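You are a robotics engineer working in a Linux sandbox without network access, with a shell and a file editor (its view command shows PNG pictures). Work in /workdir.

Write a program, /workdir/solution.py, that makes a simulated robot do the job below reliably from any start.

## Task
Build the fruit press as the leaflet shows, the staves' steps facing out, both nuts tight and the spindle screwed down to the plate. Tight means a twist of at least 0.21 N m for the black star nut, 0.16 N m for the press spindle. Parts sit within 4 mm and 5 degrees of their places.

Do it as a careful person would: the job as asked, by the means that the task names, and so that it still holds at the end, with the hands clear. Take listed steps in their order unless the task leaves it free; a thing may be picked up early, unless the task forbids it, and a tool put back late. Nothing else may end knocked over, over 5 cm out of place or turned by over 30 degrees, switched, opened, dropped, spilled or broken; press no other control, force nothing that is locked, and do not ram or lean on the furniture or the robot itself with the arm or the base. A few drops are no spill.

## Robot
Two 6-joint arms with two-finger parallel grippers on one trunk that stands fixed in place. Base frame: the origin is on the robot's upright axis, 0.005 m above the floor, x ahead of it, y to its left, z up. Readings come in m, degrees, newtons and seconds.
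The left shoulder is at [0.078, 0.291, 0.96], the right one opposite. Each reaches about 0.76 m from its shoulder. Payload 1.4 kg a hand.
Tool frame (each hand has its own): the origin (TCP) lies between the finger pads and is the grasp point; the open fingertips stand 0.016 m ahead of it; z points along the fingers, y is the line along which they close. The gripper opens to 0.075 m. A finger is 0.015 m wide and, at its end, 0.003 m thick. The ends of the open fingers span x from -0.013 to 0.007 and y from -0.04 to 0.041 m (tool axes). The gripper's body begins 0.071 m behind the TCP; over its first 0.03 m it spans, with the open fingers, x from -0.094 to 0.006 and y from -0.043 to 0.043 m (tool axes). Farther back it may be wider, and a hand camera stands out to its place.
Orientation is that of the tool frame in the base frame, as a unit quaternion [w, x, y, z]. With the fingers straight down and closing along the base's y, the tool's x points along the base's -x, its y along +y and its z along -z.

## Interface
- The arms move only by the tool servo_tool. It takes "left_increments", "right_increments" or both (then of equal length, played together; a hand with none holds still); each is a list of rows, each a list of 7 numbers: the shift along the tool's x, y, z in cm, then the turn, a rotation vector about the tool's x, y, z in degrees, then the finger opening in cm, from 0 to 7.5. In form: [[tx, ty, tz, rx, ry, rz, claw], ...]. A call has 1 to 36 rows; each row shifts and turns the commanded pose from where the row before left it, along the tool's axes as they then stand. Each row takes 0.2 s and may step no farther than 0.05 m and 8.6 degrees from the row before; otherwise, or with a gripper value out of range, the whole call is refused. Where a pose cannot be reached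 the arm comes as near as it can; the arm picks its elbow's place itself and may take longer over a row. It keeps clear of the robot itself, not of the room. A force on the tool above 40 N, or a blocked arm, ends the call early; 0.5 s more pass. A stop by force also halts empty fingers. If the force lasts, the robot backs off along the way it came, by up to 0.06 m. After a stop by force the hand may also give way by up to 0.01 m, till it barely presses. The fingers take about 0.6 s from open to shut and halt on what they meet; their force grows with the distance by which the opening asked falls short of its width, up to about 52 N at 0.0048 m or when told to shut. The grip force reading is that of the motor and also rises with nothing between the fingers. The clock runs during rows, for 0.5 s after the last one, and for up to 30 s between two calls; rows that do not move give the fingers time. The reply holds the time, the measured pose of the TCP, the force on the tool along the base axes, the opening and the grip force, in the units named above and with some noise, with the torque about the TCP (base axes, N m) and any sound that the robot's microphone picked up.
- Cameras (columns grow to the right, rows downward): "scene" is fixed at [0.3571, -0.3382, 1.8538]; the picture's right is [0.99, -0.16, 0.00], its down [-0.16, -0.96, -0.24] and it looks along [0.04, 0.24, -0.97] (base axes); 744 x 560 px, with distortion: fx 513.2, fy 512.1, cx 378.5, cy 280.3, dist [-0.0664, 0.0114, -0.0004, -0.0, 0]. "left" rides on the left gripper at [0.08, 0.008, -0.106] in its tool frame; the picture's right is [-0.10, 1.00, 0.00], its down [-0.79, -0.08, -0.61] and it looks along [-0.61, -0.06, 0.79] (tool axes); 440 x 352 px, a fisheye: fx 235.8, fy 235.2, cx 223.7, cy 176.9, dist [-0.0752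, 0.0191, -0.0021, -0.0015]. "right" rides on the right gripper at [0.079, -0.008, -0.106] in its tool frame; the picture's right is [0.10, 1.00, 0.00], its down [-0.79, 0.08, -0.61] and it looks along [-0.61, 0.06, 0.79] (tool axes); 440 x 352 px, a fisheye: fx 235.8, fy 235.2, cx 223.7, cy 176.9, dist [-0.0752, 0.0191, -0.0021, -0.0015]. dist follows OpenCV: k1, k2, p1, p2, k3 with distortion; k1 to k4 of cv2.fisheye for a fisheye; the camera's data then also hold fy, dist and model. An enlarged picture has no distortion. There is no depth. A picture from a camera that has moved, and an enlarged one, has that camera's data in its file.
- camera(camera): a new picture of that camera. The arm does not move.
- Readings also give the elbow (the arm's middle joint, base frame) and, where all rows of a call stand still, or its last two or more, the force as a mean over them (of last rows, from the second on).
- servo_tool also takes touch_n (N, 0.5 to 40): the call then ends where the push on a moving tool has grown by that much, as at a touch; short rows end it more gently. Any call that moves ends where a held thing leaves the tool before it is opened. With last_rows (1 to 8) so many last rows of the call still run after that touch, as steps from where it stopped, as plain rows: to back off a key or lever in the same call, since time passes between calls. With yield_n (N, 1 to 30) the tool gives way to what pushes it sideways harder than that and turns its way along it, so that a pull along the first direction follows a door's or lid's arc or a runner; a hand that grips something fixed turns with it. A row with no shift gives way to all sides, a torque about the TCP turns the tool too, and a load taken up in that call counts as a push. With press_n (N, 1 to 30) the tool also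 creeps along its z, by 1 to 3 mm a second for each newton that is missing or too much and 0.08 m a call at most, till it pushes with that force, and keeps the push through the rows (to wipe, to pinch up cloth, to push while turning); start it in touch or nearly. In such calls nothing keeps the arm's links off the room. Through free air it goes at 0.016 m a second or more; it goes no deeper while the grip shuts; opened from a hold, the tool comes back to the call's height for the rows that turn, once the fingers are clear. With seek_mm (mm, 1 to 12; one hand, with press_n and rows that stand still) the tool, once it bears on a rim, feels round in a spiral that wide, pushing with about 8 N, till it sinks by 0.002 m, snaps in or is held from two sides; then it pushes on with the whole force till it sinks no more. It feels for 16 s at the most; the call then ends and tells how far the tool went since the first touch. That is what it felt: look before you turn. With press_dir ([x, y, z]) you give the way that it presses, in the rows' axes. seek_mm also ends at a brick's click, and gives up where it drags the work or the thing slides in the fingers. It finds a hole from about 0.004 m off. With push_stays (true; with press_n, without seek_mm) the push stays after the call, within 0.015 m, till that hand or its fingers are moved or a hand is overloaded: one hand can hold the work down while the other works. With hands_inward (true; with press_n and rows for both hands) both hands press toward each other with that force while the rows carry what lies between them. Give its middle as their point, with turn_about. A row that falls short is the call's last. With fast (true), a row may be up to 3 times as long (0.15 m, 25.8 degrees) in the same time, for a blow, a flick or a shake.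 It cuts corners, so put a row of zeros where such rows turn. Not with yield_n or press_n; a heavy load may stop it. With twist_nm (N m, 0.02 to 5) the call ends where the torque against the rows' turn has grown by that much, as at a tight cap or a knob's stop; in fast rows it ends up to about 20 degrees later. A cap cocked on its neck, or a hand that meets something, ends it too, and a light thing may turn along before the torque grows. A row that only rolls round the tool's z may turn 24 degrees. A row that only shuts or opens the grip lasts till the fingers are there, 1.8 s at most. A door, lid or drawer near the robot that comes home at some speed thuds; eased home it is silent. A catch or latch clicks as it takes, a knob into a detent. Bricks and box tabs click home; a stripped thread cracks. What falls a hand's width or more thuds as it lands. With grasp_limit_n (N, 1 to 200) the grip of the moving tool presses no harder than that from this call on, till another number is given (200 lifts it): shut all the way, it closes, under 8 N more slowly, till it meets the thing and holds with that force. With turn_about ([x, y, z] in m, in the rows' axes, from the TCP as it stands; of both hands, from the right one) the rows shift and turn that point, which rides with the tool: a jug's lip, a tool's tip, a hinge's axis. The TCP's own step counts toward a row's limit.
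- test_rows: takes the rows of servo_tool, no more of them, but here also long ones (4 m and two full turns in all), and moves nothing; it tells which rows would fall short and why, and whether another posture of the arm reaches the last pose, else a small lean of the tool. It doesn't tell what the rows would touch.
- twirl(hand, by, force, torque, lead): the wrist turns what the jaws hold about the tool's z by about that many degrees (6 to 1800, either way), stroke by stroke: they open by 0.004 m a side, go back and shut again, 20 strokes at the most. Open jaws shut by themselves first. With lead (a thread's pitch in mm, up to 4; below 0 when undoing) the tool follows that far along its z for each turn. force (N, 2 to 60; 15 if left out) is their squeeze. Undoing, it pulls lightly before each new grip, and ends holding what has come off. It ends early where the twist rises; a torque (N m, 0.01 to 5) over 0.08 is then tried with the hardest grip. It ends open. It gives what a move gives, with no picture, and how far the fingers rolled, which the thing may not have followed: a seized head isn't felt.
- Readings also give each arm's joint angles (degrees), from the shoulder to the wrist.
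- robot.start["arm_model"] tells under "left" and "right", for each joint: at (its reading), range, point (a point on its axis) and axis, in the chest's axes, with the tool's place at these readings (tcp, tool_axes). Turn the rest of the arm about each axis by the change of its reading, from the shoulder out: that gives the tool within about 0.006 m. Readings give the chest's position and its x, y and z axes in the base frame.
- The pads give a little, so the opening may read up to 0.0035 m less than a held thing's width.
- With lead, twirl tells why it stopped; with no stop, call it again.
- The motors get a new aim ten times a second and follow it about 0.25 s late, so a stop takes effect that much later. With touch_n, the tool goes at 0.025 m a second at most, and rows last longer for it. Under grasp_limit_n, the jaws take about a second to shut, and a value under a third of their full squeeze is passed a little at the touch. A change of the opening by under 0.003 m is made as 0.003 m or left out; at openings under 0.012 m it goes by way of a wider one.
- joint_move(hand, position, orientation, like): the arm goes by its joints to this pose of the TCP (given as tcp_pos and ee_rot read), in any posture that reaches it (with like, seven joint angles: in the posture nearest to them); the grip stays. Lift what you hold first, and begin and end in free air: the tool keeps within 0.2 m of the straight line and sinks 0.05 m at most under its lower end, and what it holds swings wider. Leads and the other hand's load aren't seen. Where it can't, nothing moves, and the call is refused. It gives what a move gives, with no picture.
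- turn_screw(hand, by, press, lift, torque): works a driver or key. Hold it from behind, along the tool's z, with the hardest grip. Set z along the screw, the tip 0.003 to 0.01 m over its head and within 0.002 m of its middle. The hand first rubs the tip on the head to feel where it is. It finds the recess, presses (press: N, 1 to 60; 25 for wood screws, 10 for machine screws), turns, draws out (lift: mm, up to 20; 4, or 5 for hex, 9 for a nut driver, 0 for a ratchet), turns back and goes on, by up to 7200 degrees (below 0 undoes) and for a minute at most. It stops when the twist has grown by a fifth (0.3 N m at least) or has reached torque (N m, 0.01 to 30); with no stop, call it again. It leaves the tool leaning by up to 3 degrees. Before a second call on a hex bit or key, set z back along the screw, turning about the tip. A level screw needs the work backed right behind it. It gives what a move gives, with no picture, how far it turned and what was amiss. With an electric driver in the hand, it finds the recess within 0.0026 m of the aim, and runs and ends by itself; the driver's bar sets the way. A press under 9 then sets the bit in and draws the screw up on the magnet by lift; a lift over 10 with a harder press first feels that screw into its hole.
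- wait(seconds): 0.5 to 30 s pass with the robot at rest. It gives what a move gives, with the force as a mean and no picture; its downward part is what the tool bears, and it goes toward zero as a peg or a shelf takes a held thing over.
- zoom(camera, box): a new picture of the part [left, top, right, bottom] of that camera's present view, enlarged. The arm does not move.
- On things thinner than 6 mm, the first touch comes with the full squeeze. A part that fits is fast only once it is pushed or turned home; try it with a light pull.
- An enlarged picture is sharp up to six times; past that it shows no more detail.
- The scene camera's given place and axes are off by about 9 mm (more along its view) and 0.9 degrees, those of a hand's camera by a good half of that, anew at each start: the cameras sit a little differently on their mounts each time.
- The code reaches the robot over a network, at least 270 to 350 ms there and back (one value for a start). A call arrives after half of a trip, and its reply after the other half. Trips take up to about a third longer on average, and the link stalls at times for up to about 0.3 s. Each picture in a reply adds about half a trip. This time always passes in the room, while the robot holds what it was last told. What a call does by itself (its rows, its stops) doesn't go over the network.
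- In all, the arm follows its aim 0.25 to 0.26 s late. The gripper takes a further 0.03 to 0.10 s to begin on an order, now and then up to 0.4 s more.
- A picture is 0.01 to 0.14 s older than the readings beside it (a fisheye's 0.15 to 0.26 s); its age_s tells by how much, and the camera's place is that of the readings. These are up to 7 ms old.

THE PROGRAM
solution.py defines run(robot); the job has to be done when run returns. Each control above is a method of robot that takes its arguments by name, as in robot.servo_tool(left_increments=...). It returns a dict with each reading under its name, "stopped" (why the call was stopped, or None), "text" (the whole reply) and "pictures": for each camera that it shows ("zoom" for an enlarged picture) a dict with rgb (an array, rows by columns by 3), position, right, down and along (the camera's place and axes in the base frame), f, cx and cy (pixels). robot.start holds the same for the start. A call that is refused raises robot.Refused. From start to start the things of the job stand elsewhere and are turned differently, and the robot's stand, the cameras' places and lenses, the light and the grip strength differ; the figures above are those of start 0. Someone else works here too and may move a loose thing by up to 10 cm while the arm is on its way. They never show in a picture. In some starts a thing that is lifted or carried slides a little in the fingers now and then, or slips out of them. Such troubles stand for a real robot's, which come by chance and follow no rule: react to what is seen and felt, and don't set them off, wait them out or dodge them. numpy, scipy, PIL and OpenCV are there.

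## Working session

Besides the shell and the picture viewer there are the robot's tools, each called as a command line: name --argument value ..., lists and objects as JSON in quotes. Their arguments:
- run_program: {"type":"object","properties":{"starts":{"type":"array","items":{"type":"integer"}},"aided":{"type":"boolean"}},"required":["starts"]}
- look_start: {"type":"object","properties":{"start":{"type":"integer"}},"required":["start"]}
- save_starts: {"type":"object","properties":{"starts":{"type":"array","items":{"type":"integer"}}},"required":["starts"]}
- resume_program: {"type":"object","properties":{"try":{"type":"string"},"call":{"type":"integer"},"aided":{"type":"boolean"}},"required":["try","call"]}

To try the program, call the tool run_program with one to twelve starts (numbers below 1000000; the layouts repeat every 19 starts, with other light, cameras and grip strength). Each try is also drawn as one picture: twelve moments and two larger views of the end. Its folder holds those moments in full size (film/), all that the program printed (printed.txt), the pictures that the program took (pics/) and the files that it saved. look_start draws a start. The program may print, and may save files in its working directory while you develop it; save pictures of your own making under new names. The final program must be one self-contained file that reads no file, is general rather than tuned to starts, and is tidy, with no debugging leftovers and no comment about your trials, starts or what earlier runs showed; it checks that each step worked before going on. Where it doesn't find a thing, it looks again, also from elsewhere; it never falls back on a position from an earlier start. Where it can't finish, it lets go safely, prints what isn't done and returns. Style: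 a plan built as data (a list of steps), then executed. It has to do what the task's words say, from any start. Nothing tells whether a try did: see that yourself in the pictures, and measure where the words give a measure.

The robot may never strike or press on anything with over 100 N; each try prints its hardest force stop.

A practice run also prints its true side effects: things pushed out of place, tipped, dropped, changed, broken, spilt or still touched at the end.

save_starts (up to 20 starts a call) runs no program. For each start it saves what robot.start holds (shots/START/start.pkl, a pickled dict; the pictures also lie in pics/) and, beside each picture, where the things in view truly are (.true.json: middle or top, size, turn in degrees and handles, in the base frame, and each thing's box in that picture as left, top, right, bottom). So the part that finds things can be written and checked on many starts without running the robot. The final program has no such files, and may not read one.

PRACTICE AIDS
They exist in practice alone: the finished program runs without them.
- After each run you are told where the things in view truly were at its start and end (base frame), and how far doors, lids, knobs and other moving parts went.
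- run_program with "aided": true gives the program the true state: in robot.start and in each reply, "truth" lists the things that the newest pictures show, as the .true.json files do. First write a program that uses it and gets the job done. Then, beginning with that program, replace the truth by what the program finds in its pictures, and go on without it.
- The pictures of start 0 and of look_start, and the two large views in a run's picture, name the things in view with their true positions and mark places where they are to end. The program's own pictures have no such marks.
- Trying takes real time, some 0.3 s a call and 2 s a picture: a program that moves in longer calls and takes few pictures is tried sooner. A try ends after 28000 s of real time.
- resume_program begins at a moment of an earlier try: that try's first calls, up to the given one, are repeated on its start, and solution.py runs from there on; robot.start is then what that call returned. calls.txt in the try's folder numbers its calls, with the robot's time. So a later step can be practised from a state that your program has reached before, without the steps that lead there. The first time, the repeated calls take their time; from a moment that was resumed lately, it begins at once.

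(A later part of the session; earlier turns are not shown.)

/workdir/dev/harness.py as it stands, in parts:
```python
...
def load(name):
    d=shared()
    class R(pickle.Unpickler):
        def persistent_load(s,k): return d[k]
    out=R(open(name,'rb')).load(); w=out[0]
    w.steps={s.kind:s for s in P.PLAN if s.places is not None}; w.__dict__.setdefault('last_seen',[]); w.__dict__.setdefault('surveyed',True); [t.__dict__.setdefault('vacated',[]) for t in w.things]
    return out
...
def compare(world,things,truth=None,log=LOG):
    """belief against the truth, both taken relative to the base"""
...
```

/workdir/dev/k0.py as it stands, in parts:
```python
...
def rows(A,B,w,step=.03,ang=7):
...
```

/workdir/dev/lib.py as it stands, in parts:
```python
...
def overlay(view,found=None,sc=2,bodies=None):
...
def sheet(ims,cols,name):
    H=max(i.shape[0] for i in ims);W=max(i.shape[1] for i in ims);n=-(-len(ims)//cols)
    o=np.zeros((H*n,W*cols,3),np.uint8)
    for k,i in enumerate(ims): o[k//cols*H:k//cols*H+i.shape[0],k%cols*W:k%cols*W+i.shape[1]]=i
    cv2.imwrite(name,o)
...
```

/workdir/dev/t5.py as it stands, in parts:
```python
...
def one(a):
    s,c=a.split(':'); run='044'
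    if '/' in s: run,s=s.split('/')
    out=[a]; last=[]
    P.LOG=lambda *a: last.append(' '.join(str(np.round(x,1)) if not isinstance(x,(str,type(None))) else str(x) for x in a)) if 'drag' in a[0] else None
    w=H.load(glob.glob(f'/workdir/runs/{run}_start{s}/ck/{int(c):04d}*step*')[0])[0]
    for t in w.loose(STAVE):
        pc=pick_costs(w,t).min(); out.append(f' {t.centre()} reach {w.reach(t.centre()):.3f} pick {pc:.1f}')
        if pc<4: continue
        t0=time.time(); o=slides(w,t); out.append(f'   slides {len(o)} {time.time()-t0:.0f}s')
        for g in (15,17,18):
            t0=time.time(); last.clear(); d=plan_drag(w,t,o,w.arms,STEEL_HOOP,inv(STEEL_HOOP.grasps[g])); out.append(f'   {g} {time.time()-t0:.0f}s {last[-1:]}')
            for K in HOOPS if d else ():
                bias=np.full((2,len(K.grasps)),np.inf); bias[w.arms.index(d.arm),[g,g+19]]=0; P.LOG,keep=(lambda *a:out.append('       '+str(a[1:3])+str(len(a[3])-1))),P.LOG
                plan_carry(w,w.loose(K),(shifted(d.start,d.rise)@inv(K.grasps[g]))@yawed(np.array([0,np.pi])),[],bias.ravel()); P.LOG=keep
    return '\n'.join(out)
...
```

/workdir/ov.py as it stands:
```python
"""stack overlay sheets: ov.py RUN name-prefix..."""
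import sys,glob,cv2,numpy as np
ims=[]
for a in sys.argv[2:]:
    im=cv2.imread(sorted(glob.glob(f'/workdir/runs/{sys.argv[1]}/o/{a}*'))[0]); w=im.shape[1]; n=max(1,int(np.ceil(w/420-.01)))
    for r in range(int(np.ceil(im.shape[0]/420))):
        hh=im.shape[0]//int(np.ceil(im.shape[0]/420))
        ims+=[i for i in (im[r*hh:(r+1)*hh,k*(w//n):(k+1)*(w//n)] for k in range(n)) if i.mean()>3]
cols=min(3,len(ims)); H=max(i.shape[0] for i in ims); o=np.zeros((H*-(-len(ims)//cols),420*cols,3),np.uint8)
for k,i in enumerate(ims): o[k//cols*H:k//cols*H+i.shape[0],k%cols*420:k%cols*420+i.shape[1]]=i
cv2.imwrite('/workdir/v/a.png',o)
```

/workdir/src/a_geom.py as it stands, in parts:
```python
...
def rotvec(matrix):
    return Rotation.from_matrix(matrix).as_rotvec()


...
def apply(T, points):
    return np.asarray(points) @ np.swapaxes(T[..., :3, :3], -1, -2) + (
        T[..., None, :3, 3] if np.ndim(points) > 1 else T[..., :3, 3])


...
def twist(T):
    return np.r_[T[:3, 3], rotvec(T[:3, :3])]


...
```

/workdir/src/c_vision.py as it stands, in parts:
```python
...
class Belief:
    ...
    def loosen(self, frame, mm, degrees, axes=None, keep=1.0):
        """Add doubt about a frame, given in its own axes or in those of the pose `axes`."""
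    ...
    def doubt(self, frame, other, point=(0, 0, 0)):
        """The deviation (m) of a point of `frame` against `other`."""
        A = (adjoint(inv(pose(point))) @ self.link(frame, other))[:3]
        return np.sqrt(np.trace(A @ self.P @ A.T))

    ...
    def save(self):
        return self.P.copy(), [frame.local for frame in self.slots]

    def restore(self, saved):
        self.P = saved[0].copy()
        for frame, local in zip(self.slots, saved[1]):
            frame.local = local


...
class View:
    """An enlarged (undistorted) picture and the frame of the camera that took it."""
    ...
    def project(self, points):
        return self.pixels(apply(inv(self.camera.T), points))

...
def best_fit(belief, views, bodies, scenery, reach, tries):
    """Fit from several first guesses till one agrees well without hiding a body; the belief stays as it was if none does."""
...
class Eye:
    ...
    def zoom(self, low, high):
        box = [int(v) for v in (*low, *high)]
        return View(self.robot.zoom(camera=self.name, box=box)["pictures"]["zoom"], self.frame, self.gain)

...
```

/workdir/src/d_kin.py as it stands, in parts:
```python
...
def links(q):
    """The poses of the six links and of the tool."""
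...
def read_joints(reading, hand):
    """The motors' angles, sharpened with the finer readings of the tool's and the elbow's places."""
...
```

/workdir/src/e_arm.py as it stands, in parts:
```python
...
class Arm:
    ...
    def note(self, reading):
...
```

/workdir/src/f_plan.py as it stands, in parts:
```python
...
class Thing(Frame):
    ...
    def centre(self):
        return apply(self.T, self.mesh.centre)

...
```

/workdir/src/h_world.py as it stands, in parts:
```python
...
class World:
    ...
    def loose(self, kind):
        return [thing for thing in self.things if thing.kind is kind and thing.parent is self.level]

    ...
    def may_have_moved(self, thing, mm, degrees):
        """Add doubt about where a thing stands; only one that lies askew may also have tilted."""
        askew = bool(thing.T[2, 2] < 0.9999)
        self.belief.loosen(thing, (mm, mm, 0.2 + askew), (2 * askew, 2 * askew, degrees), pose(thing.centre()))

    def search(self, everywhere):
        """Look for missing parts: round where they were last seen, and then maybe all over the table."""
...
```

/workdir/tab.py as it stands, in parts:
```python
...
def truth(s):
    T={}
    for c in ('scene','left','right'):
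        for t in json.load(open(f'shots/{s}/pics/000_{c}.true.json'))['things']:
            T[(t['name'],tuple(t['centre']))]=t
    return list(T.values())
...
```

```bash
cd /workdir; sed -n 311,438p src/c_vision.py; python ov.py 045_start26 0681_113 0817_133 0817_135
```

```text
GOOD_FIT, FAIR_FIT, POOR_FIT = 0.62, 0.56, 0.42


def support(result):
    """A measure by which to compare shapes with different numbers of edges."""
    return result.count * (result.quality - POOR_FIT)


def fit(belief, views, bodies, scenery=(), reach=0.006, most=300, guess=0.0):
    """Update the belief till the bodies' edges, which may be `reach` off, lie on those of the pictures.

    Gives for each body the share of its visible edges that were found, and how many are visible.
    """
    moved, found = np.zeros(len(belief.P)) + guess, []
    belief.move(moved)
    for width in [reach / 2.2 ** k for k in range(8) if reach / 2.2 ** k > 0.0012] + [0.0005]:
        found = []
        for view in views:
            shown = [body for body in bodies if view.shows(body)]
            everything = dict.fromkeys([*bodies, *scenery, *view.blockers])
            rendering = shown and Rendering(view, [b for b in everything if any(view.overlap(b, s) for s in shown)])
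            for body in shown:
                scale = view.f / max(view.disc(body)[2], 0.08)
                pixels = float(np.clip(width * scale, 2, 45))
                edges = Edges(rendering, body, int(1.3 * pixels) + 3, most if width < 0.003 else most // 2)
                if len(edges.points) > 5:
                    found.append((edges, pixels, 0.0003 * scale))
        if not found:
            break
        A = np.vstack([belief.link(edges.body, edges.view.camera) for edges, _, _ in found])
        PA = belief.P @ A.T
        S, H, g = A @ PA, np.zeros((len(A), len(A))), np.zeros(len(A))
        for shrink in (0.7, 0.6, 0.5, 0.45, 0.4):
            for k, (edges, pixels, rough) in zip(range(0, len(A), 6), found):
                spread = max(pixels * shrink, 0.9)
                local, gap, sure = edges.match(spread)
                J = edges.jacobian(local)
                weight = sure * edges.worth / ((spread ** 2 + rough ** 2) * (2 + len(gap) / 40))
                H[k:k + 6, k:k + 6], g[k:k + 6] = J.T @ (J * weight[:, None]), J.T @ (weight * gap)
            gain = PA @ inv(np.eye(len(A)) + H @ S)
            step = gain @ (g + H @ A @ moved) - moved
            belief.move(step)
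            moved += step
    else:
        P = belief.P - gain @ H @ PA.T
        belief.P = (P + P.T) / 2
    DEBUG_FIT(views, found)  # DEV
    sums = {b: np.sum([e.agreement(max(1.5, r)) for e, _, r in found if e.body is b] + [(0, 1e-9)], 0) for b in bodies}
    return {body: Fit(hits / count, count) for body, (hits, count) in sums.items()}


def best_fit(belief, views, bodies, scenery, reach, tries):
    """Fit from several first guesses till one agrees well without hiding a body; the belief stays as it was if none does."""
    rng, before = np.random.default_rng(0), belief.save()
    best, counts = (0.0, before), None
    for attempt in range(tries):
        result = fit(belief, views, bodies, scenery, reach, guess=belief.draw(rng) if attempt else 0.0)
        counts = counts or [f.count for f in result.values()]
        quality = min((f.quality * min(2 * f.count / count, 1) for f, count in zip(result.values(), counts)
                       if max(f.count, count) > 15), default=0.0)
        LOG("   fit", len(views), *[(round(f.quality, 2).item(), int(f.count)) for f in result.values()])  # DEV
        if quality > best[0]:
            best = quality, belief.save()
        belief.restore(before)
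        if best[0] > GOOD_FIT - 0.02 * attempt:
            break
    if best[0] > POOR_FIT:
        belief.restore(best[1])
    return best[0]


class Eye:
    """One of the robot's cameras."""

    def __init__(self, robot, name, frame):
        picture = robot.start["pictures"][name]
        self.robot, self.name, self.frame = robot, name, frame
        self.size = np.array(picture["rgb"].shape[1::-1])
        self.focal = np.array([picture["f"], picture.get("fy", picture["f"])])
        self.middle = np.array([picture["cx"], picture["cy"]])
        self.fisheye, self.bend = picture.get("model") == "fisheye", picture.get("dist", (0, 0))[:2]
        w, h = self.size // 6
        gain = white_balance(cv2.blur(picture["rgb"], (4, 4))[h:-h, w:-w].reshape(-1, 3))
        self.gain = np.ones(3) if gain is None else gain

    def pixels(self, local):
        off = norm(local[..., :2], axis=-1, keepdims=True) + 1e-9
        angle = np.minimum(np.arctan2(off, local[..., 2:]), 1.4 if self.fisheye else 1.0)
        r = angle if self.fisheye else np.tan(angle)
        return local[..., :2] / off * r * (1 + self.bend[0] * r ** 2 + self.bend[1] * r ** 4) * self.focal + self.middle

    def faces(self, point):
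        """Whether a point is well in a hand camera's picture, and not behind the fingers."""
        u, v = self.pixels(apply(inv(self.frame.T), point)) / self.size
        return 0.2 < u < 0.8 and 0.14 < v < 0.47

    def zoom(self, low, high):
        box = [int(v) for v in (*low, *high)]
        return View(self.robot.zoom(camera=self.name, box=box)["pictures"]["zoom"], self.frame, self.gain)

    def tiles(self, points):
        """Enlarged views that together show the points, as far as they are in sight."""
        uv = self.pixels(apply(inv(self.frame.T), points))
        limit = self.size * (1, 0.6 if self.fisheye else 1)
        uv = uv[np.all((uv > 0) & (uv < limit), 1)]
        if len(uv) < 10:
            return []
        low, span = uv.min(0), np.maximum(np.ptp(uv, axis=0), 40)
        count = np.ceil(span / 230)
        return [self.zoom(np.maximum(low + span * k / count - 22, 0), np.minimum(low + span * (k + 1) / count + 22, self.size))
                for k in grid(*map(np.arange, count))]

    def at(self, points, margin=0.01):
        """An enlarged view of the points, or None if they are out of sight."""
        local = apply(inv(self.frame.T), points)
        uv = self.pixels(local)
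        uv = uv[np.all((uv > 0) & (uv < self.size), 1)]
        if len(uv) < 0.25 * len(local):
            return None
        half = np.ptp(uv, axis=0) / 2 + margin * self.focal / norm(local.mean(0))
        half = np.maximum(half, max(self.size[0] / 12, 0.7 * half.max()))
        centre = (uv.min(0) + uv.max(0)) / 2
        return self.zoom(np.maximum(centre - half, 0), np.minimum(centre + half, self.size))


def camera_pose(picture):
    u, _, v = np.linalg.svd(np.array([picture["right"], picture["down"], picture["along"]]).T)
    return pose(picture["position"], u @ v)
```

View /workdir/v/a.png

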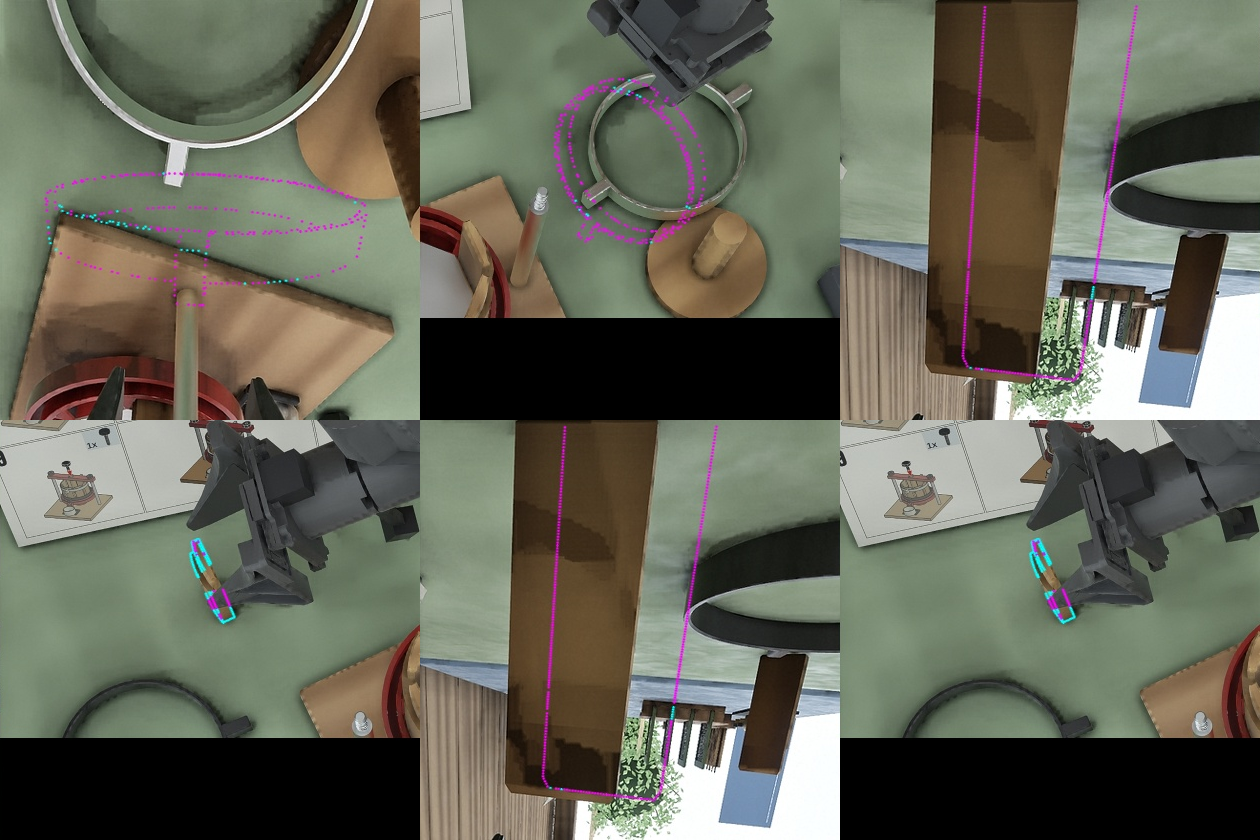

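```bash
cd /workdir; ls runs/045_start26/pics | grep -n "^81[5-9]" ; grep "^81[2-5] " runs/045_start26/raw.txt | sed 's/.*} //' | sed 's/\\n/\n/g' | grep "right_joint\|right_contact\|chest\|right_tcp"; grep "^1498 \|^643 \|^713 " runs/045_start26/raw.txt | sed 's/.*} //' | sed 's/\\n/\n/g' | grep "right_joint\|right_contact\|chest\|right_tcp"; ls dev; cat dev/off.py; cat src/d_kin.py | sed -n 1,83p
```

```text
1811:819_zoom.json
1812:819_zoom.png
right_tcp_pos: [0.1804, -0.507, 1.0912]
right_contact_force: [0.6, -0.3, -0.1]
right_joint angles: [-59.6, -22.4, 0.0, 99.6, 69.7, 90.3, 0.4]
chest position: [-0.0, -0.0, 0.9601]
chest axes: [[1.0, 0.0, 0.0], [0.0, 1.0, 0.0], [0.0, 0.0, 1.0]]"
right_tcp_pos: [0.7579, -0.0651, 0.8747]
right_contact_force: [1.5, 1.1, 3.5]
right_joint angles: [12.5, 81.1, 0.0, 27.8, -2.7, 60.2, -6.8]
chest position: [-0.0, -0.0, 0.9601]
chest axes: [[1.0, 0.0, 0.0], [0.0, 1.0, 0.0], [0.0, 0.0, 1.0]]"
right_tcp_pos: [0.7583, -0.0649, 0.8751]
right_contact_force: [-0.5, -1.3, -0.7]
right_joint angles: [12.5, 81.0, 0.0, 28.2, -3.5, 60.2, -6.8]
chest position: [-0.0, -0.0, 0.9601]
chest axes: [[1.0, 0.0, 0.0], [0.0, 1.0, 0.0], [0.0, 0.0, 1.0]]"
right_tcp_pos: [0.7581, -0.0645, 0.8751]
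right_contact_force: [-0.6, -0.6, -1.0]
right_joint angles: [12.6, 81.0, 0.0, 28.2, -3.5, 60.2, -6.8]
chest position: [-0.0, -0.0, 0.9601]
chest axes: [[1.0, 0.0, 0.0], [0.0, 1.0, 0.0], [0.0, 0.0, 1.0]]'
right_tcp_pos: [0.7117, -0.1255, 0.9212]
right_contact_force: [-4.0, -0.4, -1.6]
right_joint angles: [7.1, 64.1, 0.0, 41.1, 16.7, 51.2, -19.1]
chest position: [-0.0, -0.0, 0.9601]
chest axes: [[1.0, 0.0, 0.0], [0.0, 1.0, 0.0], [0.0, 0.0, 1.0]]'
right_tcp_pos: [0.1803, -0.5071, 1.0912]
right_contact_force: [0.6, -0.2, -0.4]
right_joint angles: [-59.6, -22.4, 0.0, 99.6, 69.7, 90.3, 0.4]
chest position: [-0.0, -0.0, 0.9601]
chest axes: [[1.0, 0.0, 0.0], [0.0, 1.0, 0.0], [0.0, 0.0, 1.0]]'
right_tcp_pos: [0.7137, -0.1112, 0.8335]
right_contact_force: [0.3, 0.1, -0.9]
right_joint angles: [11.7, 71.4, 0.0, 40.5, 15.5, 68.4, -12.9]
chest position: [-0.0, -0.0, 0.9601]
chest axes: [[1.0, 0.0, 0.0], [0.0, 1.0, 0.0], [0.0, 0.0, 1.0]]'
__pycache__
armcal.py
build.py
c_vision_old.py
cal.pkl
cal1.pkl
cal2.pkl
cfg.json
collect_cal.py
det.py
ed.py
fitarm.py
fitarm2.py
fitbase.py
fitbase2.py
fitbase3.py
fitfinger.py
fuzz.py
harness.py
jobcost.py
k0.py
lib.py
man.py
mock.py
off.py
plans.py
plot.py
runner.py
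runner_all.py
runner_survey.py
runner_tight.py
shapes.py
stands.py
stat.py
stock.py
sv
swingstat.py
t.py
t2.py
t3.py
t4.py
t5.py
t6.py
t7.py
t8.py
top.py
why.py
"""an ideal world for trying plans without the simulator"""
import sys;sys.path.append('/workdir/dev')
import harness as H, pickle, json, numpy as np, time
P=H.build(); globals().update({k:v for k,v in P.__dict__.items() if not k.startswith('__')})
def truth(s):
    T={}
    for c in ('scene','left','right'):
        for t in json.load(open(f'/workdir/shots/{s}/pics/000_{c}.true.json'))['things']: T[(t['name'],tuple(t['centre']))]=t
    return list(T.values())
class R0:
    Refused=KeyError
    def __init__(s,n): s.start=pickle.load(open(f'/workdir/shots/{n}/start.pkl','rb'))
def world(s):
    w=World(R0(s),PLAN);b=[t for t in truth(s) if 'base' in t['name']][0]
    w.level.local=yawed(b['yaw']*DEG,[*b['centre'][:2],b['foot_top_z'][0]])@pose([0,.03,0]);w.base=Thing(BASE,w.level.T,w.level)
    w.table=Thing(BENCH,pose([.66,0,w.level.T[2,3]]),w.level);w.things+=[w.base,w.table];return w


# ---------------------------------------------------------------- kinematics, in the frame of an arm's shoulder

SHOULDER = {"left": np.array([0.06, 0.3, 0.957]), "right": np.array([0.06, -0.3, 0.957])}
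READING_ROOT = {hand: pose([*place[:2], 0.96]) for hand, place in SHOULDER.items()}
MIRROR = {"left": np.array([-1, 1, 1, 1, -1, -1]), "right": np.ones(6)}
READING_ZERO = np.array([0, 0, 0, 0, 90, 0]) * DEG
JOINT_RANGE = np.array([[-140, -85, 20, -89, -89, -119], [140, 115, 172, 89, 89, 119]]) * DEG
OFFSET, UPPER, FORE, FORE_BEND, WRIST = 0.02, 0.264, 0.25225, 13.76 * DEG, 0.074
TCP = np.array([0.044, 0, 0.1663])
JOINT_AXES = (2, 1, 1, 1, 0, 2)
JOINT_PLACES = np.array([0 * Z, OFFSET * X, UPPER * Z, FORE * rot(-FORE_BEND * Y)[:, 2], WRIST * Z, 0 * Z])


def links(q):
    """The poses of the six links and of the tool."""
    T, out = np.eye(4), []
    for axis, place, angle in zip(JOINT_AXES, JOINT_PLACES, np.moveaxis(q, -1, 0)):
        T = T @ poses(place, axis_turn(axis, angle))
        out.append(T)
    return np.array(out + [T @ pose(TCP)])


def forward(q):
    return links(q)[-1]


def jacobian(chain, point):
    """How a point that rides on the tool shifts and turns with each joint."""
    axes = chain[range(6), :3, JOINT_AXES]
    return np.c_[np.cross(axes, point - chain[:6, :3, 3]), axes].T


def inverse(T):
    """Joint angles for tool poses; a pose out of reach gives an elbow at the end of its range."""
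    R = T[..., :3, :3]
    centre = T[..., :3, 3] - R @ TCP
    yaw = bearing(centre)
    R = axis_turn(2, -yaw) @ R
    total = np.arctan2(R[..., 0, 2], R[..., 2, 2]) % (2 * np.pi)
    swing = -np.arcsin(np.clip(R[..., 1, 2], -1, 1))
    roll = np.arctan2(R[..., 1, 0], R[..., 1, 1])
    out = norm(centre[..., :2], axis=-1) - OFFSET - WRIST * np.sin(total)
    up = centre[..., 2] - WRIST * np.cos(total)
    bend = np.arccos(np.clip((out ** 2 + up ** 2 - UPPER ** 2 - FORE ** 2) / (2 * UPPER * FORE), -1, np.cos(JOINT_RANGE[0, 2] - FORE_BEND)))
    shoulder = np.arctan2(out, up) - np.arctan2(FORE * np.sin(bend), UPPER + FORE * np.cos(bend))
    elbow = bend + FORE_BEND
    return np.stack([yaw, shoulder, elbow, total - shoulder - elbow, swing, roll], -1)


def in_range(q):
    return ((q > JOINT_RANGE[0] + DEG) & (q < JOINT_RANGE[1] - DEG)).all()


def awkwardness(q):
    """A cost that grows toward the joints' ends, and is infinite where too little room is left to steer."""
    room = np.minimum(q - JOINT_RANGE[0], JOINT_RANGE[1] - q) / DEG
    cost = (np.maximum(1 - room / [30, 30, 30, 20, 45, 25], 0) ** 2 * [1, 1, 4, 1, 3, 1]).sum(-1)
    return np.where((room > [3, 3, 4, 4, 10, 4]).all(-1), cost, np.inf)


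def weight_torque(q):
    chain = links(q)
    masses = ((1, 1.3, JOINT_PLACES[2] / 2), (2, 1.0, JOINT_PLACES[3] / 2), (3, 0.45, JOINT_PLACES[4] / 2),
              (5, 1.15, (0.007, 0, 0.066)))
    return sum(-9.81 * mass * jacobian(chain, apply(chain[k], at))[2] * (np.arange(6) <= k) for k, mass, at in masses)


def read_pose(reading, hand):
    w, x, y, z = reading[hand + "_ee_rot"]
    return pose(reading[hand + "_tcp_pos"], Rotation.from_quat([x, y, z, w]).as_matrix())


def read_joints(reading, hand):
    """The motors' angles, sharpened with the finer readings of the tool's and the elbow's places."""
    q = (np.delete(reading[hand + "_joint angles"], 2) * DEG - READING_ZERO) * MIRROR[hand]
    chain, T = READING_ROOT[hand] @ links(q), read_pose(reading, hand)
    tool, elbow = chain[6, :3, 3], chain[2, :3, 3]
    J = np.vstack([jacobian(chain, tool), jacobian(chain, elbow)[:3] * (np.arange(6) < 2), np.eye(6)])
    miss = np.r_[T[:3, 3] - tool, rotvec(T[:3, :3] @ chain[6, :3, :3].T), reading[hand + "_elbow"] - elbow, np.zeros(6)]
    weight = 1 / np.repeat([0.1, 0.9, 0.3, 0.6, 0.6], 3)
    return q + np.linalg.lstsq(J * weight[:, None], miss * weight, rcond=None)[0]
```

```bash
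cd /workdir; sed -n '816,820p' runs/045_start26/calls.txt | cut -c1-200; cat runs/045_start26/pics/400_zoom.json | tr -d ' \n' | cut -c1-500; echo; ls runs/045_start26/pics | sed 's/[0-9]*_//' | sort | uniq -c; grep -c "^[0-9]* zoom" runs/045_start26/raw.txt; sed -n 110,152p src/c_vision.py
```

```text
816 1516.7 s zoom
817 1517.2 s zoom
818 1517.9 s zoom
819 1518.4 s zoom
820 1526.7 s servo_tool
{"position":[0.4273,0.2038,1.8727],"right":[-0.8837,-0.4681,0.0],"down":[-0.4618,0.8719,-0.1631],"along":[0.0763,-0.1441,-0.9866],"f":2540.1,"cx":1038.4,"cy":-102.2,"age_s":0.107}

      1 left.json
      1 left.png
      1 right.json
      1 right.png
      1 scene.json
      1 scene.png
    992 zoom.json
    992 zoom.png
992
class View:
    """An enlarged (undistorted) picture and the frame of the camera that took it."""

    def __init__(self, picture, camera, gain):
        self.camera, self.blockers = camera, []
        self.rgb = picture["rgb"]  # DEV
        self.f, self.middle = picture["f"], np.array([picture["cx"], picture["cy"]]) - 0.5
        self.size = np.array(picture["rgb"].shape[1::-1])
        self.colour = log_colours(picture["rgb"], gain)

    def pixels(self, local):
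        return self.f * local[..., :2] / np.maximum(local[..., 2:], 1e-3) + self.middle

    def project(self, points):
        return self.pixels(apply(inv(self.camera.T), points))

    def inside(self, uv, border=0):
        return np.all((uv >= border) & (uv <= self.size - 1 - border), -1)

    def rays(self, uv):
        return np.concatenate([(uv - self.middle) / self.f, np.ones(uv.shape[:-1] + (1,))], -1)

    def disc(self, body):
        """The direction to a body, the angle that it spans from there, and its depth."""
        centre = apply(inv(self.camera.T) @ body.T, body.mesh.centre)
        share = body.mesh.radius / norm(centre)
        return unit(centre), np.arcsin(share) if share < 1 else np.pi, centre[2]

    def shows(self, body):
        way, span, _ = self.disc(body)
        rays = unit(self.rays(self.size * np.array([(0.5, 0.5), (0, 0), (0, 1), (1, 0), (1, 1)])))
        return np.arccos(min(way @ rays[0], 1)) < span + np.arccos((rays @ rays[0]).min())

    def overlap(self, a, b):
        (way_a, span_a, _), (way_b, span_b, _) = self.disc(a), self.disc(b)
        return np.arccos(min(way_a @ way_b, 1)) < span_a + span_b

    def on_level(self, uv, height):
        T = self.camera.T
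        d = self.rays(uv) @ T[:3, :3].T
        return T[:3, 3] + d * (height - T[2, 3]) / np.minimum(d[..., 2:], -1e-3)
```

```bash
cd /workdir/dev; cat > rep.py <<'EOF'
"""replay helper: readings and pictures of a logged run"""
from off import *
import glob,re,cv2,ast
np.set_printoptions(precision=2,suppress=True,linewidth=220)
class Rep:
    def __init__(s,run):
        s.d=f'/workdir/runs/{run}'; s.rows={}; n=0
        for l in open(s.d+'/raw.txt'):
            c,name,rest=l.split(' ',2); n+=name=='zoom'; s.rows[int(c)]=name,rest,n
    def world(s,call,after=False):
        fs=sorted(glob.glob(s.d+'/ck/*step*')); k=[int(f.split('/')[-1][:4]) for f in fs]
        return H.load([f for f,c in zip(fs,k) if c>=call][0] if after else [f for f,c in zip(fs,k) if c<=call][-1])[0]
    def reading(s,call):
        while s.rows[call][0]=='zoom': call-=1
        return {k:ast.literal_eval(v) for k,v in re.findall(r'((?:left|right)_[a-z_ ]+): (\[[^\]]*\]|[-0-9.]+)',s.rows[call][1].replace('\\n','\n'))}
    def view(s,w,call):
        name,rest,n=s.rows[call]; cam=re.search(r"'camera': '(\w+)'",rest)[1]
        p=json.load(open(f'{s.d}/pics/{n:03d}_zoom.json')); p['rgb']=cv2.imread(f'{s.d}/pics/{n:03d}_zoom.png')[:,:,::-1].copy()
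        eye={e.name:e for e in (w.eye,*[a.eye for a in w.arms])}[cam]; v=View(p,eye.frame,eye.gain); v.blockers=[b for a in w.arms for b in a.bodies]; v.cam=cam; return v
    def pose(s,w,call):
        r=s.reading(call)
        for a in w.arms: a.aim=read_joints(r,a.hand); a.note(r)
EOF
cat > /tmp/t6.py <<'EOF'
import sys; sys.path.append('/workdir/dev')
from rep import *
R=Rep('045_start26'); w=R.world(852); a=w.arms[1]
print([(c,R.rows[c][0]) for c in range(853,861)])
R.pose(w,857); vs=[R.view(w,c) for c in (857,858)]; print([v.cam for v in vs])
t=min(w.loose(STAVE),key=lambda t:norm(t.centre()-[.77,-.06,.77])); print(t.T, 'doubt',w.belief.doubt(t,a.eye.frame)/MM, w.belief.doubt(w.base,a.eye.frame)/MM)
s=w.belief.save(); c0=t.centre()
for use in ([0],[1]):
    w.may_have_moved(t,10,10); print(use,best_fit(w.belief,[vs[k] for k in use],[t],w.things,.02,6),(t.centre()-c0)/MM); w.belief.restore(s)
for name,fr,mm,dg in [*[(f'j{k}',a.links[k],0,3*np.eye(3)[JOINT_AXES[k]]) for k in range(6)],('root',a.root,10,0),('eye',a.eye.frame,0,3),('tool',a.tool,10,3)]:
    w.may_have_moved(t,2,5); w.belief.loosen(fr,mm,dg); l0=fr.local
    print(name,round(best_fit(w.belief,vs,[t],w.things,.02,6),2),(t.centre()-c0)/MM,twist(inv(l0)@fr.local)/np.repeat([MM,DEG],3)); w.belief.restore(s)
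EOF
python /tmp/t6.py | grep -v " fit "
```

```text
[(853, 'servo_tool'), (854, 'servo_tool'), (855, 'servo_tool'), (856, 'joint_move'), (857, 'zoom'), (858, 'zoom'), (859, 'zoom'), (860, 'zoom')]
['right', 'scene']
[[ 0.82  0.58  0.    0.77]
 [-0.58  0.82  0.   -0.06]
 [ 0.    0.    1.    0.73]
 [ 0.    0.    0.    1.  ]] doubt 2.6162295390647565 1.8474362238585607
[0] 0.1240164416378556 [0. 0. 0.]
[1] 0.045543706836782515 [0. 0. 0.]
j0 0.11 [0. 0. 0.] [ 0.  0.  0.  0.  0. -0.]
j1 0.12 [0. 0. 0.] [0. 0. 0. 0. 0. 0.]
j2 0.1 [0. 0. 0.] [0. 0. 0. 0. 0. 0.]
j3 0.07 [0. 0. 0.] [0. 0. 0. 0. 0. 0.]
j4 0.11 [0. 0. 0.] [0. 0. 0. 0. 0. 0.]
j5 0.07 [0. 0. 0.] [0. 0. 0. 0. 0. 0.]
root 0.15 [0. 0. 0.] [0. 0. 0. 0. 0. 0.]
eye 0.13 [0. 0. 0.] [-0.  0.  0.  0.  0.  0.]
tool 0.18 [0. 0. 0.] [0. 0. 0. 0. 0. 0.]
```

```bash
cd /workdir/dev; ls ../runs/045_start26/pics | sed -n '7,10p'; ls ../runs/045_start26/pics | sort -n | tail -2; cat >> /tmp/t6.py <<'EOF'
print([R.rows[c][2] for c in (857,858)])
H.sheet([H.overlay(v,bodies=[t]) for v in vs],2,'/workdir/v/a.png')
EOF
sed -i 's/^for name,fr,mm,dg in \[/for name,fr,mm,dg in [] and [/' /tmp/t6.py; python /tmp/t6.py | tail -1
```

```text
007_zoom.json
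007_zoom.png
008_zoom.json
008_zoom.png
2127_zoom.json
2127_zoom.png
[424, 425]
```

View /workdir/v/a.png

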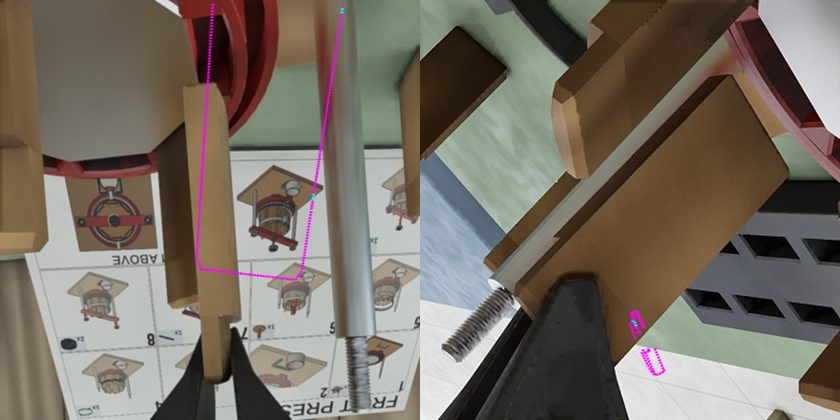

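```bash
cd /workdir/dev; python - <<'EOF'
s=open('rep.py').read()
s=s.replace("        p=json.load(","        n=sorted(int(f.split('/')[-1].split('_')[0]) for f in glob.glob(s.d+'/pics/*zoom.png'))[n-1]\n        p=json.load(")
open('rep.py','w').write(s)
EOF
sed -i 's/in \[\] and \[/in [/' /tmp/t6.py; python /tmp/t6.py | grep -v " fit "
```

```text
[(853, 'servo_tool'), (854, 'servo_tool'), (855, 'servo_tool'), (856, 'joint_move'), (857, 'zoom'), (858, 'zoom'), (859, 'zoom'), (860, 'zoom')]
['right', 'scene']
[[ 0.82  0.58  0.    0.77]
 [-0.58  0.82  0.   -0.06]
 [ 0.    0.    1.    0.73]
 [ 0.    0.    0.    1.  ]] doubt 2.6162295390647565 1.8474362238585607
[0] 0.7760261427027951 [15.22 -4.22  0.02]
[1] 0.6564004274545876 [-0.1   0.41 -0.01]
j0 0.57 [-0.16  0.44 -0.02] [0.   0.   0.   0.   0.   1.36]
j1 0.62 [10.45 -6.92 -0.06] [0.   0.   0.   0.   0.46 0.  ]
j2 0.52 [ 7.33 -5.06 -0.05] [0.   0.   0.   0.   2.15 0.  ]
j3 0.51 [ 7.11 -5.15 -0.04] [0.   0.   0.   0.   2.27 0.  ]
j4 0.56 [ 0.01  0.38 -0.03] [ 0.    0.    0.   -4.43  0.    0.  ]
j5 0.36 [0. 0. 0.] [0. 0. 0. 0. 0. 0.]
root 0.8 [-0.04  0.37 -0.01] [-16.06   3.8   -4.29   0.01  -0.01   0.  ]
eye 0.63 [ 0.14  0.55 -0.06] [ 0.02  0.   -0.01  1.21  5.81  1.43]
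tool 0.81 [-0.07  0.43 -0.01] [ 6.81 13.27 -7.11 -0.98  0.26  0.04]
[424, 425]
```

```bash
cd /workdir/dev; cat > /tmp/t6.py <<'EOF'
import sys; sys.path.append('/workdir/dev')
from rep import *
P.LOG=lambda *a:None
def go(run,c,where=None):
    R=Rep(run); w=R.world(c)
    R.pose(w,c); vs=[R.view(w,k) for k in (c-1,c)]; a=[a for a in w.arms if a.hand==vs[0].cam][0]
    t=min(w.loose(STAVE),key=lambda t:norm(vs[1].project(t.centre())-vs[1].size/2))
    print(run,c,a.hand,a.q/DEG,t.centre(),round(t.T[2,2],1))
    s=w.belief.save(); c0=t.centre()
    for use in ([0],[1]):
        w.may_have_moved(t,10,10); print('  ',vs[use[0]].cam,round(best_fit(w.belief,[vs[k] for k in use],[t],[],.02,6),2),(t.centre()-c0)/MM); w.belief.restore(s)
    for name,fr,mm,dg in [('root',a.root,10,0),('tool',a.tool,10,3)]:
        w.may_have_moved(t,2,5); w.belief.loosen(fr,mm,dg); l0=fr.local
        print('  ',name,round(best_fit(w.belief,vs,[t],[],.02,6),2),(t.centre()-c0)/MM,twist(inv(l0)@fr.local)/np.repeat([MM,DEG],3)); w.belief.restore(s)
for x in sys.argv[1:]:
    s,c=x.split(':'); go('045_start'+s,int(c))
EOF
for s in 26 8 1018; do ls ../runs/045_start$s/o | awk -F_ '{print $1}' | uniq | awk -v s=$s '(s==26&&(($1>1038&&$1<1050)||($1>1259&&$1<1273)))||(s==8&&$1>718&&$1<730)||(s==1018&&$1>1037&&$1<1047)' | tr '\n' ' '; echo; done; python /tmp/t6.py 26:1502 26:647
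```

```text
1043 1045 1264 1266 1268 1270 
0723 0725 
1043 1045 
045_start26 1502 right [ 11.71  71.4   40.49  15.49 -21.62 -12.9 ] [ 0.79 -0.07  0.74] 0.1
   right 0.63 [ 9.94 -0.15  1.53]
   scene 0.74 [0.14 0.05 0.34]
   root 0.69 [0.16 0.04 0.39] [-9.27  0.44 -1.59  0.   -0.    0.  ]
   tool 0.69 [0.14 0.06 0.33] [ 6.36  5.5  -4.54 -0.3  -0.13 -0.42]
045_start26 647 right [  7.07  64.11  41.1   16.7  -38.78 -19.07] [ 0.79 -0.03  0.78] 1.0
   right 0.85 [11.57  2.48  0.13]
   scene 0.65 [-0.66 -0.27 -0.01]
   root 0.73 [-0.64 -0.28 -0.01] [-10.58  -1.17  -3.08   0.    -0.     0.  ]
   tool 0.73 [-0.63 -0.27 -0.01] [ 5.07  4.01 -4.79 -1.29  0.54 -0.32]
```

```bash
cd /workdir/dev; cat > /tmp/t7.py <<'EOF'
import sys; sys.path.append('/workdir/dev')
from rep import *
for s,c in ((26,110),(26,600),(8,130)):
    w=Rep(f'045_start{s}').world(c); print(s,c)
    for th,t,e,y in H.compare(w,[t for t in w.things if t.parent is w.level and t.kind in w.steps],truth(s),log=lambda *a:None): print('  ',th.kind.name,t['centre'][:2],e.round(1),round(y,1))
EOF
python /tmp/t7.py;  python /tmp/t6.py 26:1045 8:725 1018:1045
```

```text
26 110
   crossbar [0.174, -0.247] [-1.1  3.2 -1.8] -0.8
   plate [0.387, -0.267] [-1.7  1.4 -1.8] -5.2
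   black hoop [0.75, 0.093] [ 0.6 -1.8 -1.8] -0.7
   stave [0.675, 0.328] [ 3.4 -0.3 -1.3] -0.3
   stave [0.833, 0.246] [ 4.  -1.5 -1.3] 0.5
   stave [0.792, -0.027] [ 0.7 -1.8 -1.3] -0.7
   stave [0.477, 0.132] [ 3.1  1.4 -1.3] -0.7
   stave [0.418, 0.087] [ 2.3  1.8 -1.3] 0.4
   stave [0.498, 0.186] [ 2.3  1.9 -1.3] 0.2
   stave [0.744, 0.278] [ 3.  -1.3 -1.3] 1.4
   cup [0.383, -0.03] [ 1.2  2.1 -1.8] 7.2
   steel hoop [0.501, -0.377] [-2.4  1.  -1.8] -0.0
   nut [0.434, 0.015] [ 1.8  1.4 -1.7] 0.1
   nut [0.469, 0.06] [ 1.9  1.5 -1.7] 3.3
   stave [0.677, 0.06] [-0.  -0.9  0.9] -0.3
26 600
   crossbar [0.174, -0.247] [-1.2  2.7 -2. ] -0.7
   plate [0.387, -0.267] [-1.6  0.8 -2. ] -5.1
   black hoop [0.75, 0.093] [ 0.4 -2.  -2. ] -0.6
   stave [0.833, 0.246] [ 3.5 -1.2 -1.5] 0.5
   stave [0.792, -0.027] [ 0.5 -2.2 -1.5] -0.7
   steel hoop [0.501, -0.377] [-2.   0.6 -2. ] 0.1
   nut [0.434, 0.015] [ 1.6  1.1 -1.9] 0.2
   nut [0.469, 0.06] [ 1.8  1.2 -1.9] 3.3
8 130
   plate [0.323, -0.233] [ 0.6 -0.4 -1.8] 4.1
   black hoop [0.879, 0.099] [ 0.2 -0.4 -1.8] -0.5
   stave [0.807, -0.019] [ 1.3 -0.6 -1.3] 0.5
   stave [0.416, -0.014] [ 0.4  0.  -1.3] -0.2
   stave [0.68, -0.07] [ 1.  -0.7 -1.3] -0.9
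   stave [0.53, 0.084] [ 0.9  0.  -1.3] 0.0
   stave [0.458, 0.1] [ 1.4  0.6 -1.3] -0.0
   stave [0.69, 0.313] [ 1.2 -0.8 -1.3] -0.5
   stave [0.631, 0.243] [ 0.7 -0.2 -1.3] 1.3
   stave [0.764, 0.305] [ 1.6 -0.5 -1.3] -1.1
   cup [0.337, -0.053] [ 0.5 -0.8 -1.8] -1.5
   steel hoop [0.414, -0.366] [-1.2  0.2 -1.8] 0.5
   nut [0.373, 0.017] [ 0.4  0.7 -1.7] 0.8
   nut [0.478, 0.034] [ 1.1  0.2 -1.7] -0.8
   crossbar [0.17, -0.167] [ 0.1 -0.4  0.4] 0.0
045_start26 1045 left [-2.2  63.11 42.01 26.99  0.19  2.6 ] [0.83 0.24 0.78] 1.0
   left 0.86 [ 1.75 -2.11  0.  ]
   scene 0.85 [-1.14 -0.83 -0.  ]
   root 0.85 [-0.79 -0.83 -0.01] [-3.12  1.29  0.48 -0.   -0.01  0.  ]
   tool 0.85 [-0.82 -0.82 -0.02] [ 2.18 -0.48 -2.62 -0.51 -0.07 -0.55]
045_start8 725 left [-27.12  65.67  36.2   17.11 -12.89  -7.31] [ 0.81 -0.01  0.78] 1.0
   left 0.85 [ 1.51  0.72 -0.01]
   scene 0.85 [-0.82 -0.21 -0.01]
   root 0.85 [-0.78 -0.25 -0.03] [-2.27 -1.01  0.4  -0.    0.    0.  ]
   tool 0.85 [-0.84 -0.2  -0.01] [-1.46 -2.24 -0.33 -0.33  0.7  -0.17]
045_start1018 1045 left [-10.75  74.76  52.52 -21.18   9.12 -77.11] [0.76 0.04 0.79] 1.0
   left 0.69 [-0.23 -1.87  0.06]
   scene 0.71 [-0.41 -0.47 -0.01]
   root 0.7 [-0.4  -0.46 -0.02] [-0.09  1.44 -0.61  0.    0.    0.  ]
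   tool 0.7 [-0.4  -0.46 -0.01] [-1.28  0.76  0.74 -0.61  0.18 -0.02]
```

```bash
cd /workdir/dev; cat > /tmp/t7.py <<'EOF'
import sys,os; sys.path.append('/workdir/dev')
from rep import *
np.set_printoptions(precision=1)
for d in sorted(glob.glob('/workdir/runs/04[345]_*')):
    s=int(d.split('start')[1]); w=Rep(d.split('/')[-1]).world(5000)
    b=[t for t in truth(s if os.path.exists(f'/workdir/shots/{s}') else s%19) if 'press base' in t['name']][0]
    off=(apply(w.base.T,(0,-.0298,0))-np.r_[b['centre'][:2],b['foot_top_z'][0]])/MM
    print(d[-13:].split('_')[-1],off if norm(off)<30 else '',*[np.r_[(a.root.T[:3,3]-SHOULDER[a.hand])/MM-off*(norm(off)<30), np.array([rotvec(l.local[:3,:3])[ax] for l,ax in zip(a.links,JOINT_AXES)])[:4]/DEG] for a in w.arms])
EOF
python /tmp/t7.py | sed 's/  */ /g'; grep " cal " ../runs/045_start26/log.txt | sed 's/  */ /g' | cut -c1-150
```

```text
start1012 [ 3.6 0.2 0.7 -0. 0.8 0.1 0.4] [-4.1 0.7 -0.4 0.1 0.5 0.1 -1.7]
start1013 [2.5 4.3 3.6] [ 7.1 -1.5 -4. 0.8 0.5 -0.1 2.5] [ 1.2 -5.5 -1.7 0.1 0.4 0.3 -0.3]
start1014 [-3.1 0.9 0.8 0.2 0. -0.7 0.7] [ 8.2 -1.3 -0.2 0.3 0.5 -0.8 3.7]
start1015 [-3.1 -1.2 1. -0.2 0.3 -0. -0.7] [ 3.1 -1.9 -0.9 -0.6 0.6 0. 1.4]
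start1016 [-6.4 -5.6 11.6] [ 8.9 2.3 -11.9 0.1 0.8 -0.2 2. ] [ 1.8 2.3 -10.7 -0. -0.1 0.3 -0. ]
start1017 [-5.4 -3.6 1.3] [-5.1 4.7 1.1 -0.1 0.1 0.2 -2. ] [12.7 -3.4 -4.6 -0.7 0.7 -0. 3.2]
start1018 [-5.1 -5. 0.7 -0. 0.2 -0.3 -3.7] [-1.9 -6.6 -1.1 0.2 0.2 0.1 -3.1]
start1019 [ 5. -0.9 -0.4 -0. 0.5 -0.5 2.2] [-4.1 -4. 1.7 -0.1 0.5 -0.2 -1.6]
start1020 [ 3.9 4.2 -1.3 0.1 0.7 -0.1 1.5] [-2.2 5.4 -1.2 -0. 0.1 -0.3 0.9]
start1021 [-0.8 -0.1 -2.2] [ 2.4 2.7 1.4 0.2 0.2 -0.2 0.2] [ 3.1 2. 1.3 -0.1 0.1 -0.3 0.8]
start1022 [-0.4 -2.5 0.7 -0.8 -0. -0.2 -3. ] [ 7.5 -2.6 -0.5 0. -0.1 -0.1 -0.6]
start1023 [1.4 1.9 0.6] [ 0.8 3. -0.4 -0.2 0.3 -0. -0.6] [-3.8 1.8 0. -0. 0.3 -0.1 -1. ]
start1014 [-3.3 1. 0.2 0.2 0.1 -0.9 0.8] [ 8.7 -0.7 -0.2 0.3 0.3 -0.5 3.6]
start1018 [-4.5 -5.1 0.6 -0. 0.1 -0.1 -3.7] [-1.2 -6.6 -0.7 0.2 0.2 0.1 -3.1]
start140 [-0.6 3.9 -1.4 -0.1 0. -0.8 0.8] [ 8. 1.5 -1.1 0.1 0.3 -0.4 3.6]
start2002 [-2.5 4.7 0.3 0.1 0.1 -1. 0.9] [ 9. 2.8 -0.7 0.3 0.3 -0.6 3.7]
start2003 [-0.1 0.5 0.4 0. 0.4 -0. -0.7] [ 7.2 -0.8 -1.6 -0.4 0.5 -0.5 1.7]
start2022 [ 1.7 0.4 1.8 0.1 0.3 -0. -0.7] [11.1 0.3 -0.4 -0.3 0.5 0. 1.5]
start26 [-5.2 -2.3 1.9] [ 4.5 7.9 -0.8 -0.1 0.1 -0.8 0.7] [12.9 6.2 -2.5 -0.1 0.3 -0.4 3.6]
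start27 [-1. -3.9 0. ] [ 1.5 1.9 1.1 -0.2 0.3 0. -0.7] [ 6.7 1.2 -0.7 -0.5 0.5 -0.1 1.4]
start37 [-5.8 2.1 2.5 0. 0.4 -0.1 -2.5] [ 5.6 2. 0.2 0.2 0.2 -0.1 0. ]
start44 [ 0.4 -0.6 -1.3] [ 7.8 -1.1 0.1 0.6 1. -0.7 2.8] [ 0.4 -4.1 1.7 -0.1 0.5 0.1 -0.2]
start1018 [-4.1 -5. 1.2 0. 0.2 -0.3 -3.7] [-1.7 -6.1 -1.5 0.2 0.2 -0.2 -2.9]
start26 [-0.3 5.5 -0.5 -0.1 0.2 -1. 0.9] [ 7. 4. 0.8 -0.1 0.8 -0.8 3.7]
start27 [-1.1 -3.8 0.6] [ 1.3 1.2 1.2 -0.2 0.3 0.1 -0.7] [ 7.1 1.5 -1.5 -0.6 0.7 -0. 1.4]
start49 [-9.2 -0.2 1.4 -0.2 0.1 -0. -3.9] [-9.5 -1.3 -1.3 0.1 0.1 -0. -3. ]
start8 [-2.2 5.6 -0.7] [-0.6 -0.1 2.5 -0. 0.3 -0. -0.7] [ 7.5 -1. -0.4 -0.4 0.5 -0.1 1.4]
[15 29] cal left [-34.29 28.5 55.36 64.87 6.11 8.99] 50.0 0.789 [ 0.14 0.44 0.34 0.53 1.83 -0.84]
[18 36] cal left [ -71.46 0.8 98.7 47.81 -41.48 -103.69] 19.447 0.774 [ 0.05 0.27 0.33 0.67 2.03 -1.01]
[21 41] cal left [-27.44 -21.83 120.18 32.12 11.52 -45.88] 8.266 0.787 [ 0.15 0.29 0.28 0.54 1.76 -0.99]
[24 47] cal left [ 7.63 22.42 83.91 63.1 53.2 78.59] 8.613 0.738 [-0.01 0.51 0.2 0.35 1.61 -1.14]
[29 55] cal left [-63.17 37.76 51.27 66.37 -39.54 -54.49] 6.0 0.785 [ 0.06 0.6 0.19 0.44 2.13 -1.16]
[34 61] cal left [-59.49 -30.32 137.82 19.2 -25.79 -16.91] 6.0 0.733 [ 0.01 0.32 0.14 0.62 2.04 -1.12]
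[55 94] cal right [ 17.92 5.94 87.38 55.37 -6.9 -10.12] 50.0 0.789 [ 0.12 0.58 0.49 2.75 1.29 -2.68]
[58 99] cal right [65.91 14.98 72.88 80.36 41.88 81.31] 19.729 0.791 [-0.1 0.57 0.46 3.32 0.58 -3.19]
[61 107] cal right [-22.51 12.66 77.49 81.03 -43.8 -77.1 ] 8.396 0.72 [-0.05 0.55 0.47 3.36 1.05 -3.14]
[64 114] cal right [ 45.8 -41.88 129.59 42.88 21.89 84.01] 7.198 0.811 [-0.16 0.34 0.47 3.64 0.7 -3.17]
[69 121] cal right [18.15 36.66 52.51 70.43 1.09 98.7 ] 6.0 0.822 [-0.11 0.73 0.46 3.43 0.84 -3.16]
[75 132] cal right [ -6.48 -44.42 133.03 44.39 -28.6 -81.81] 6.0 0.767 [-0.07 0.29 0.49 3.57 0.94 -3.16]
```

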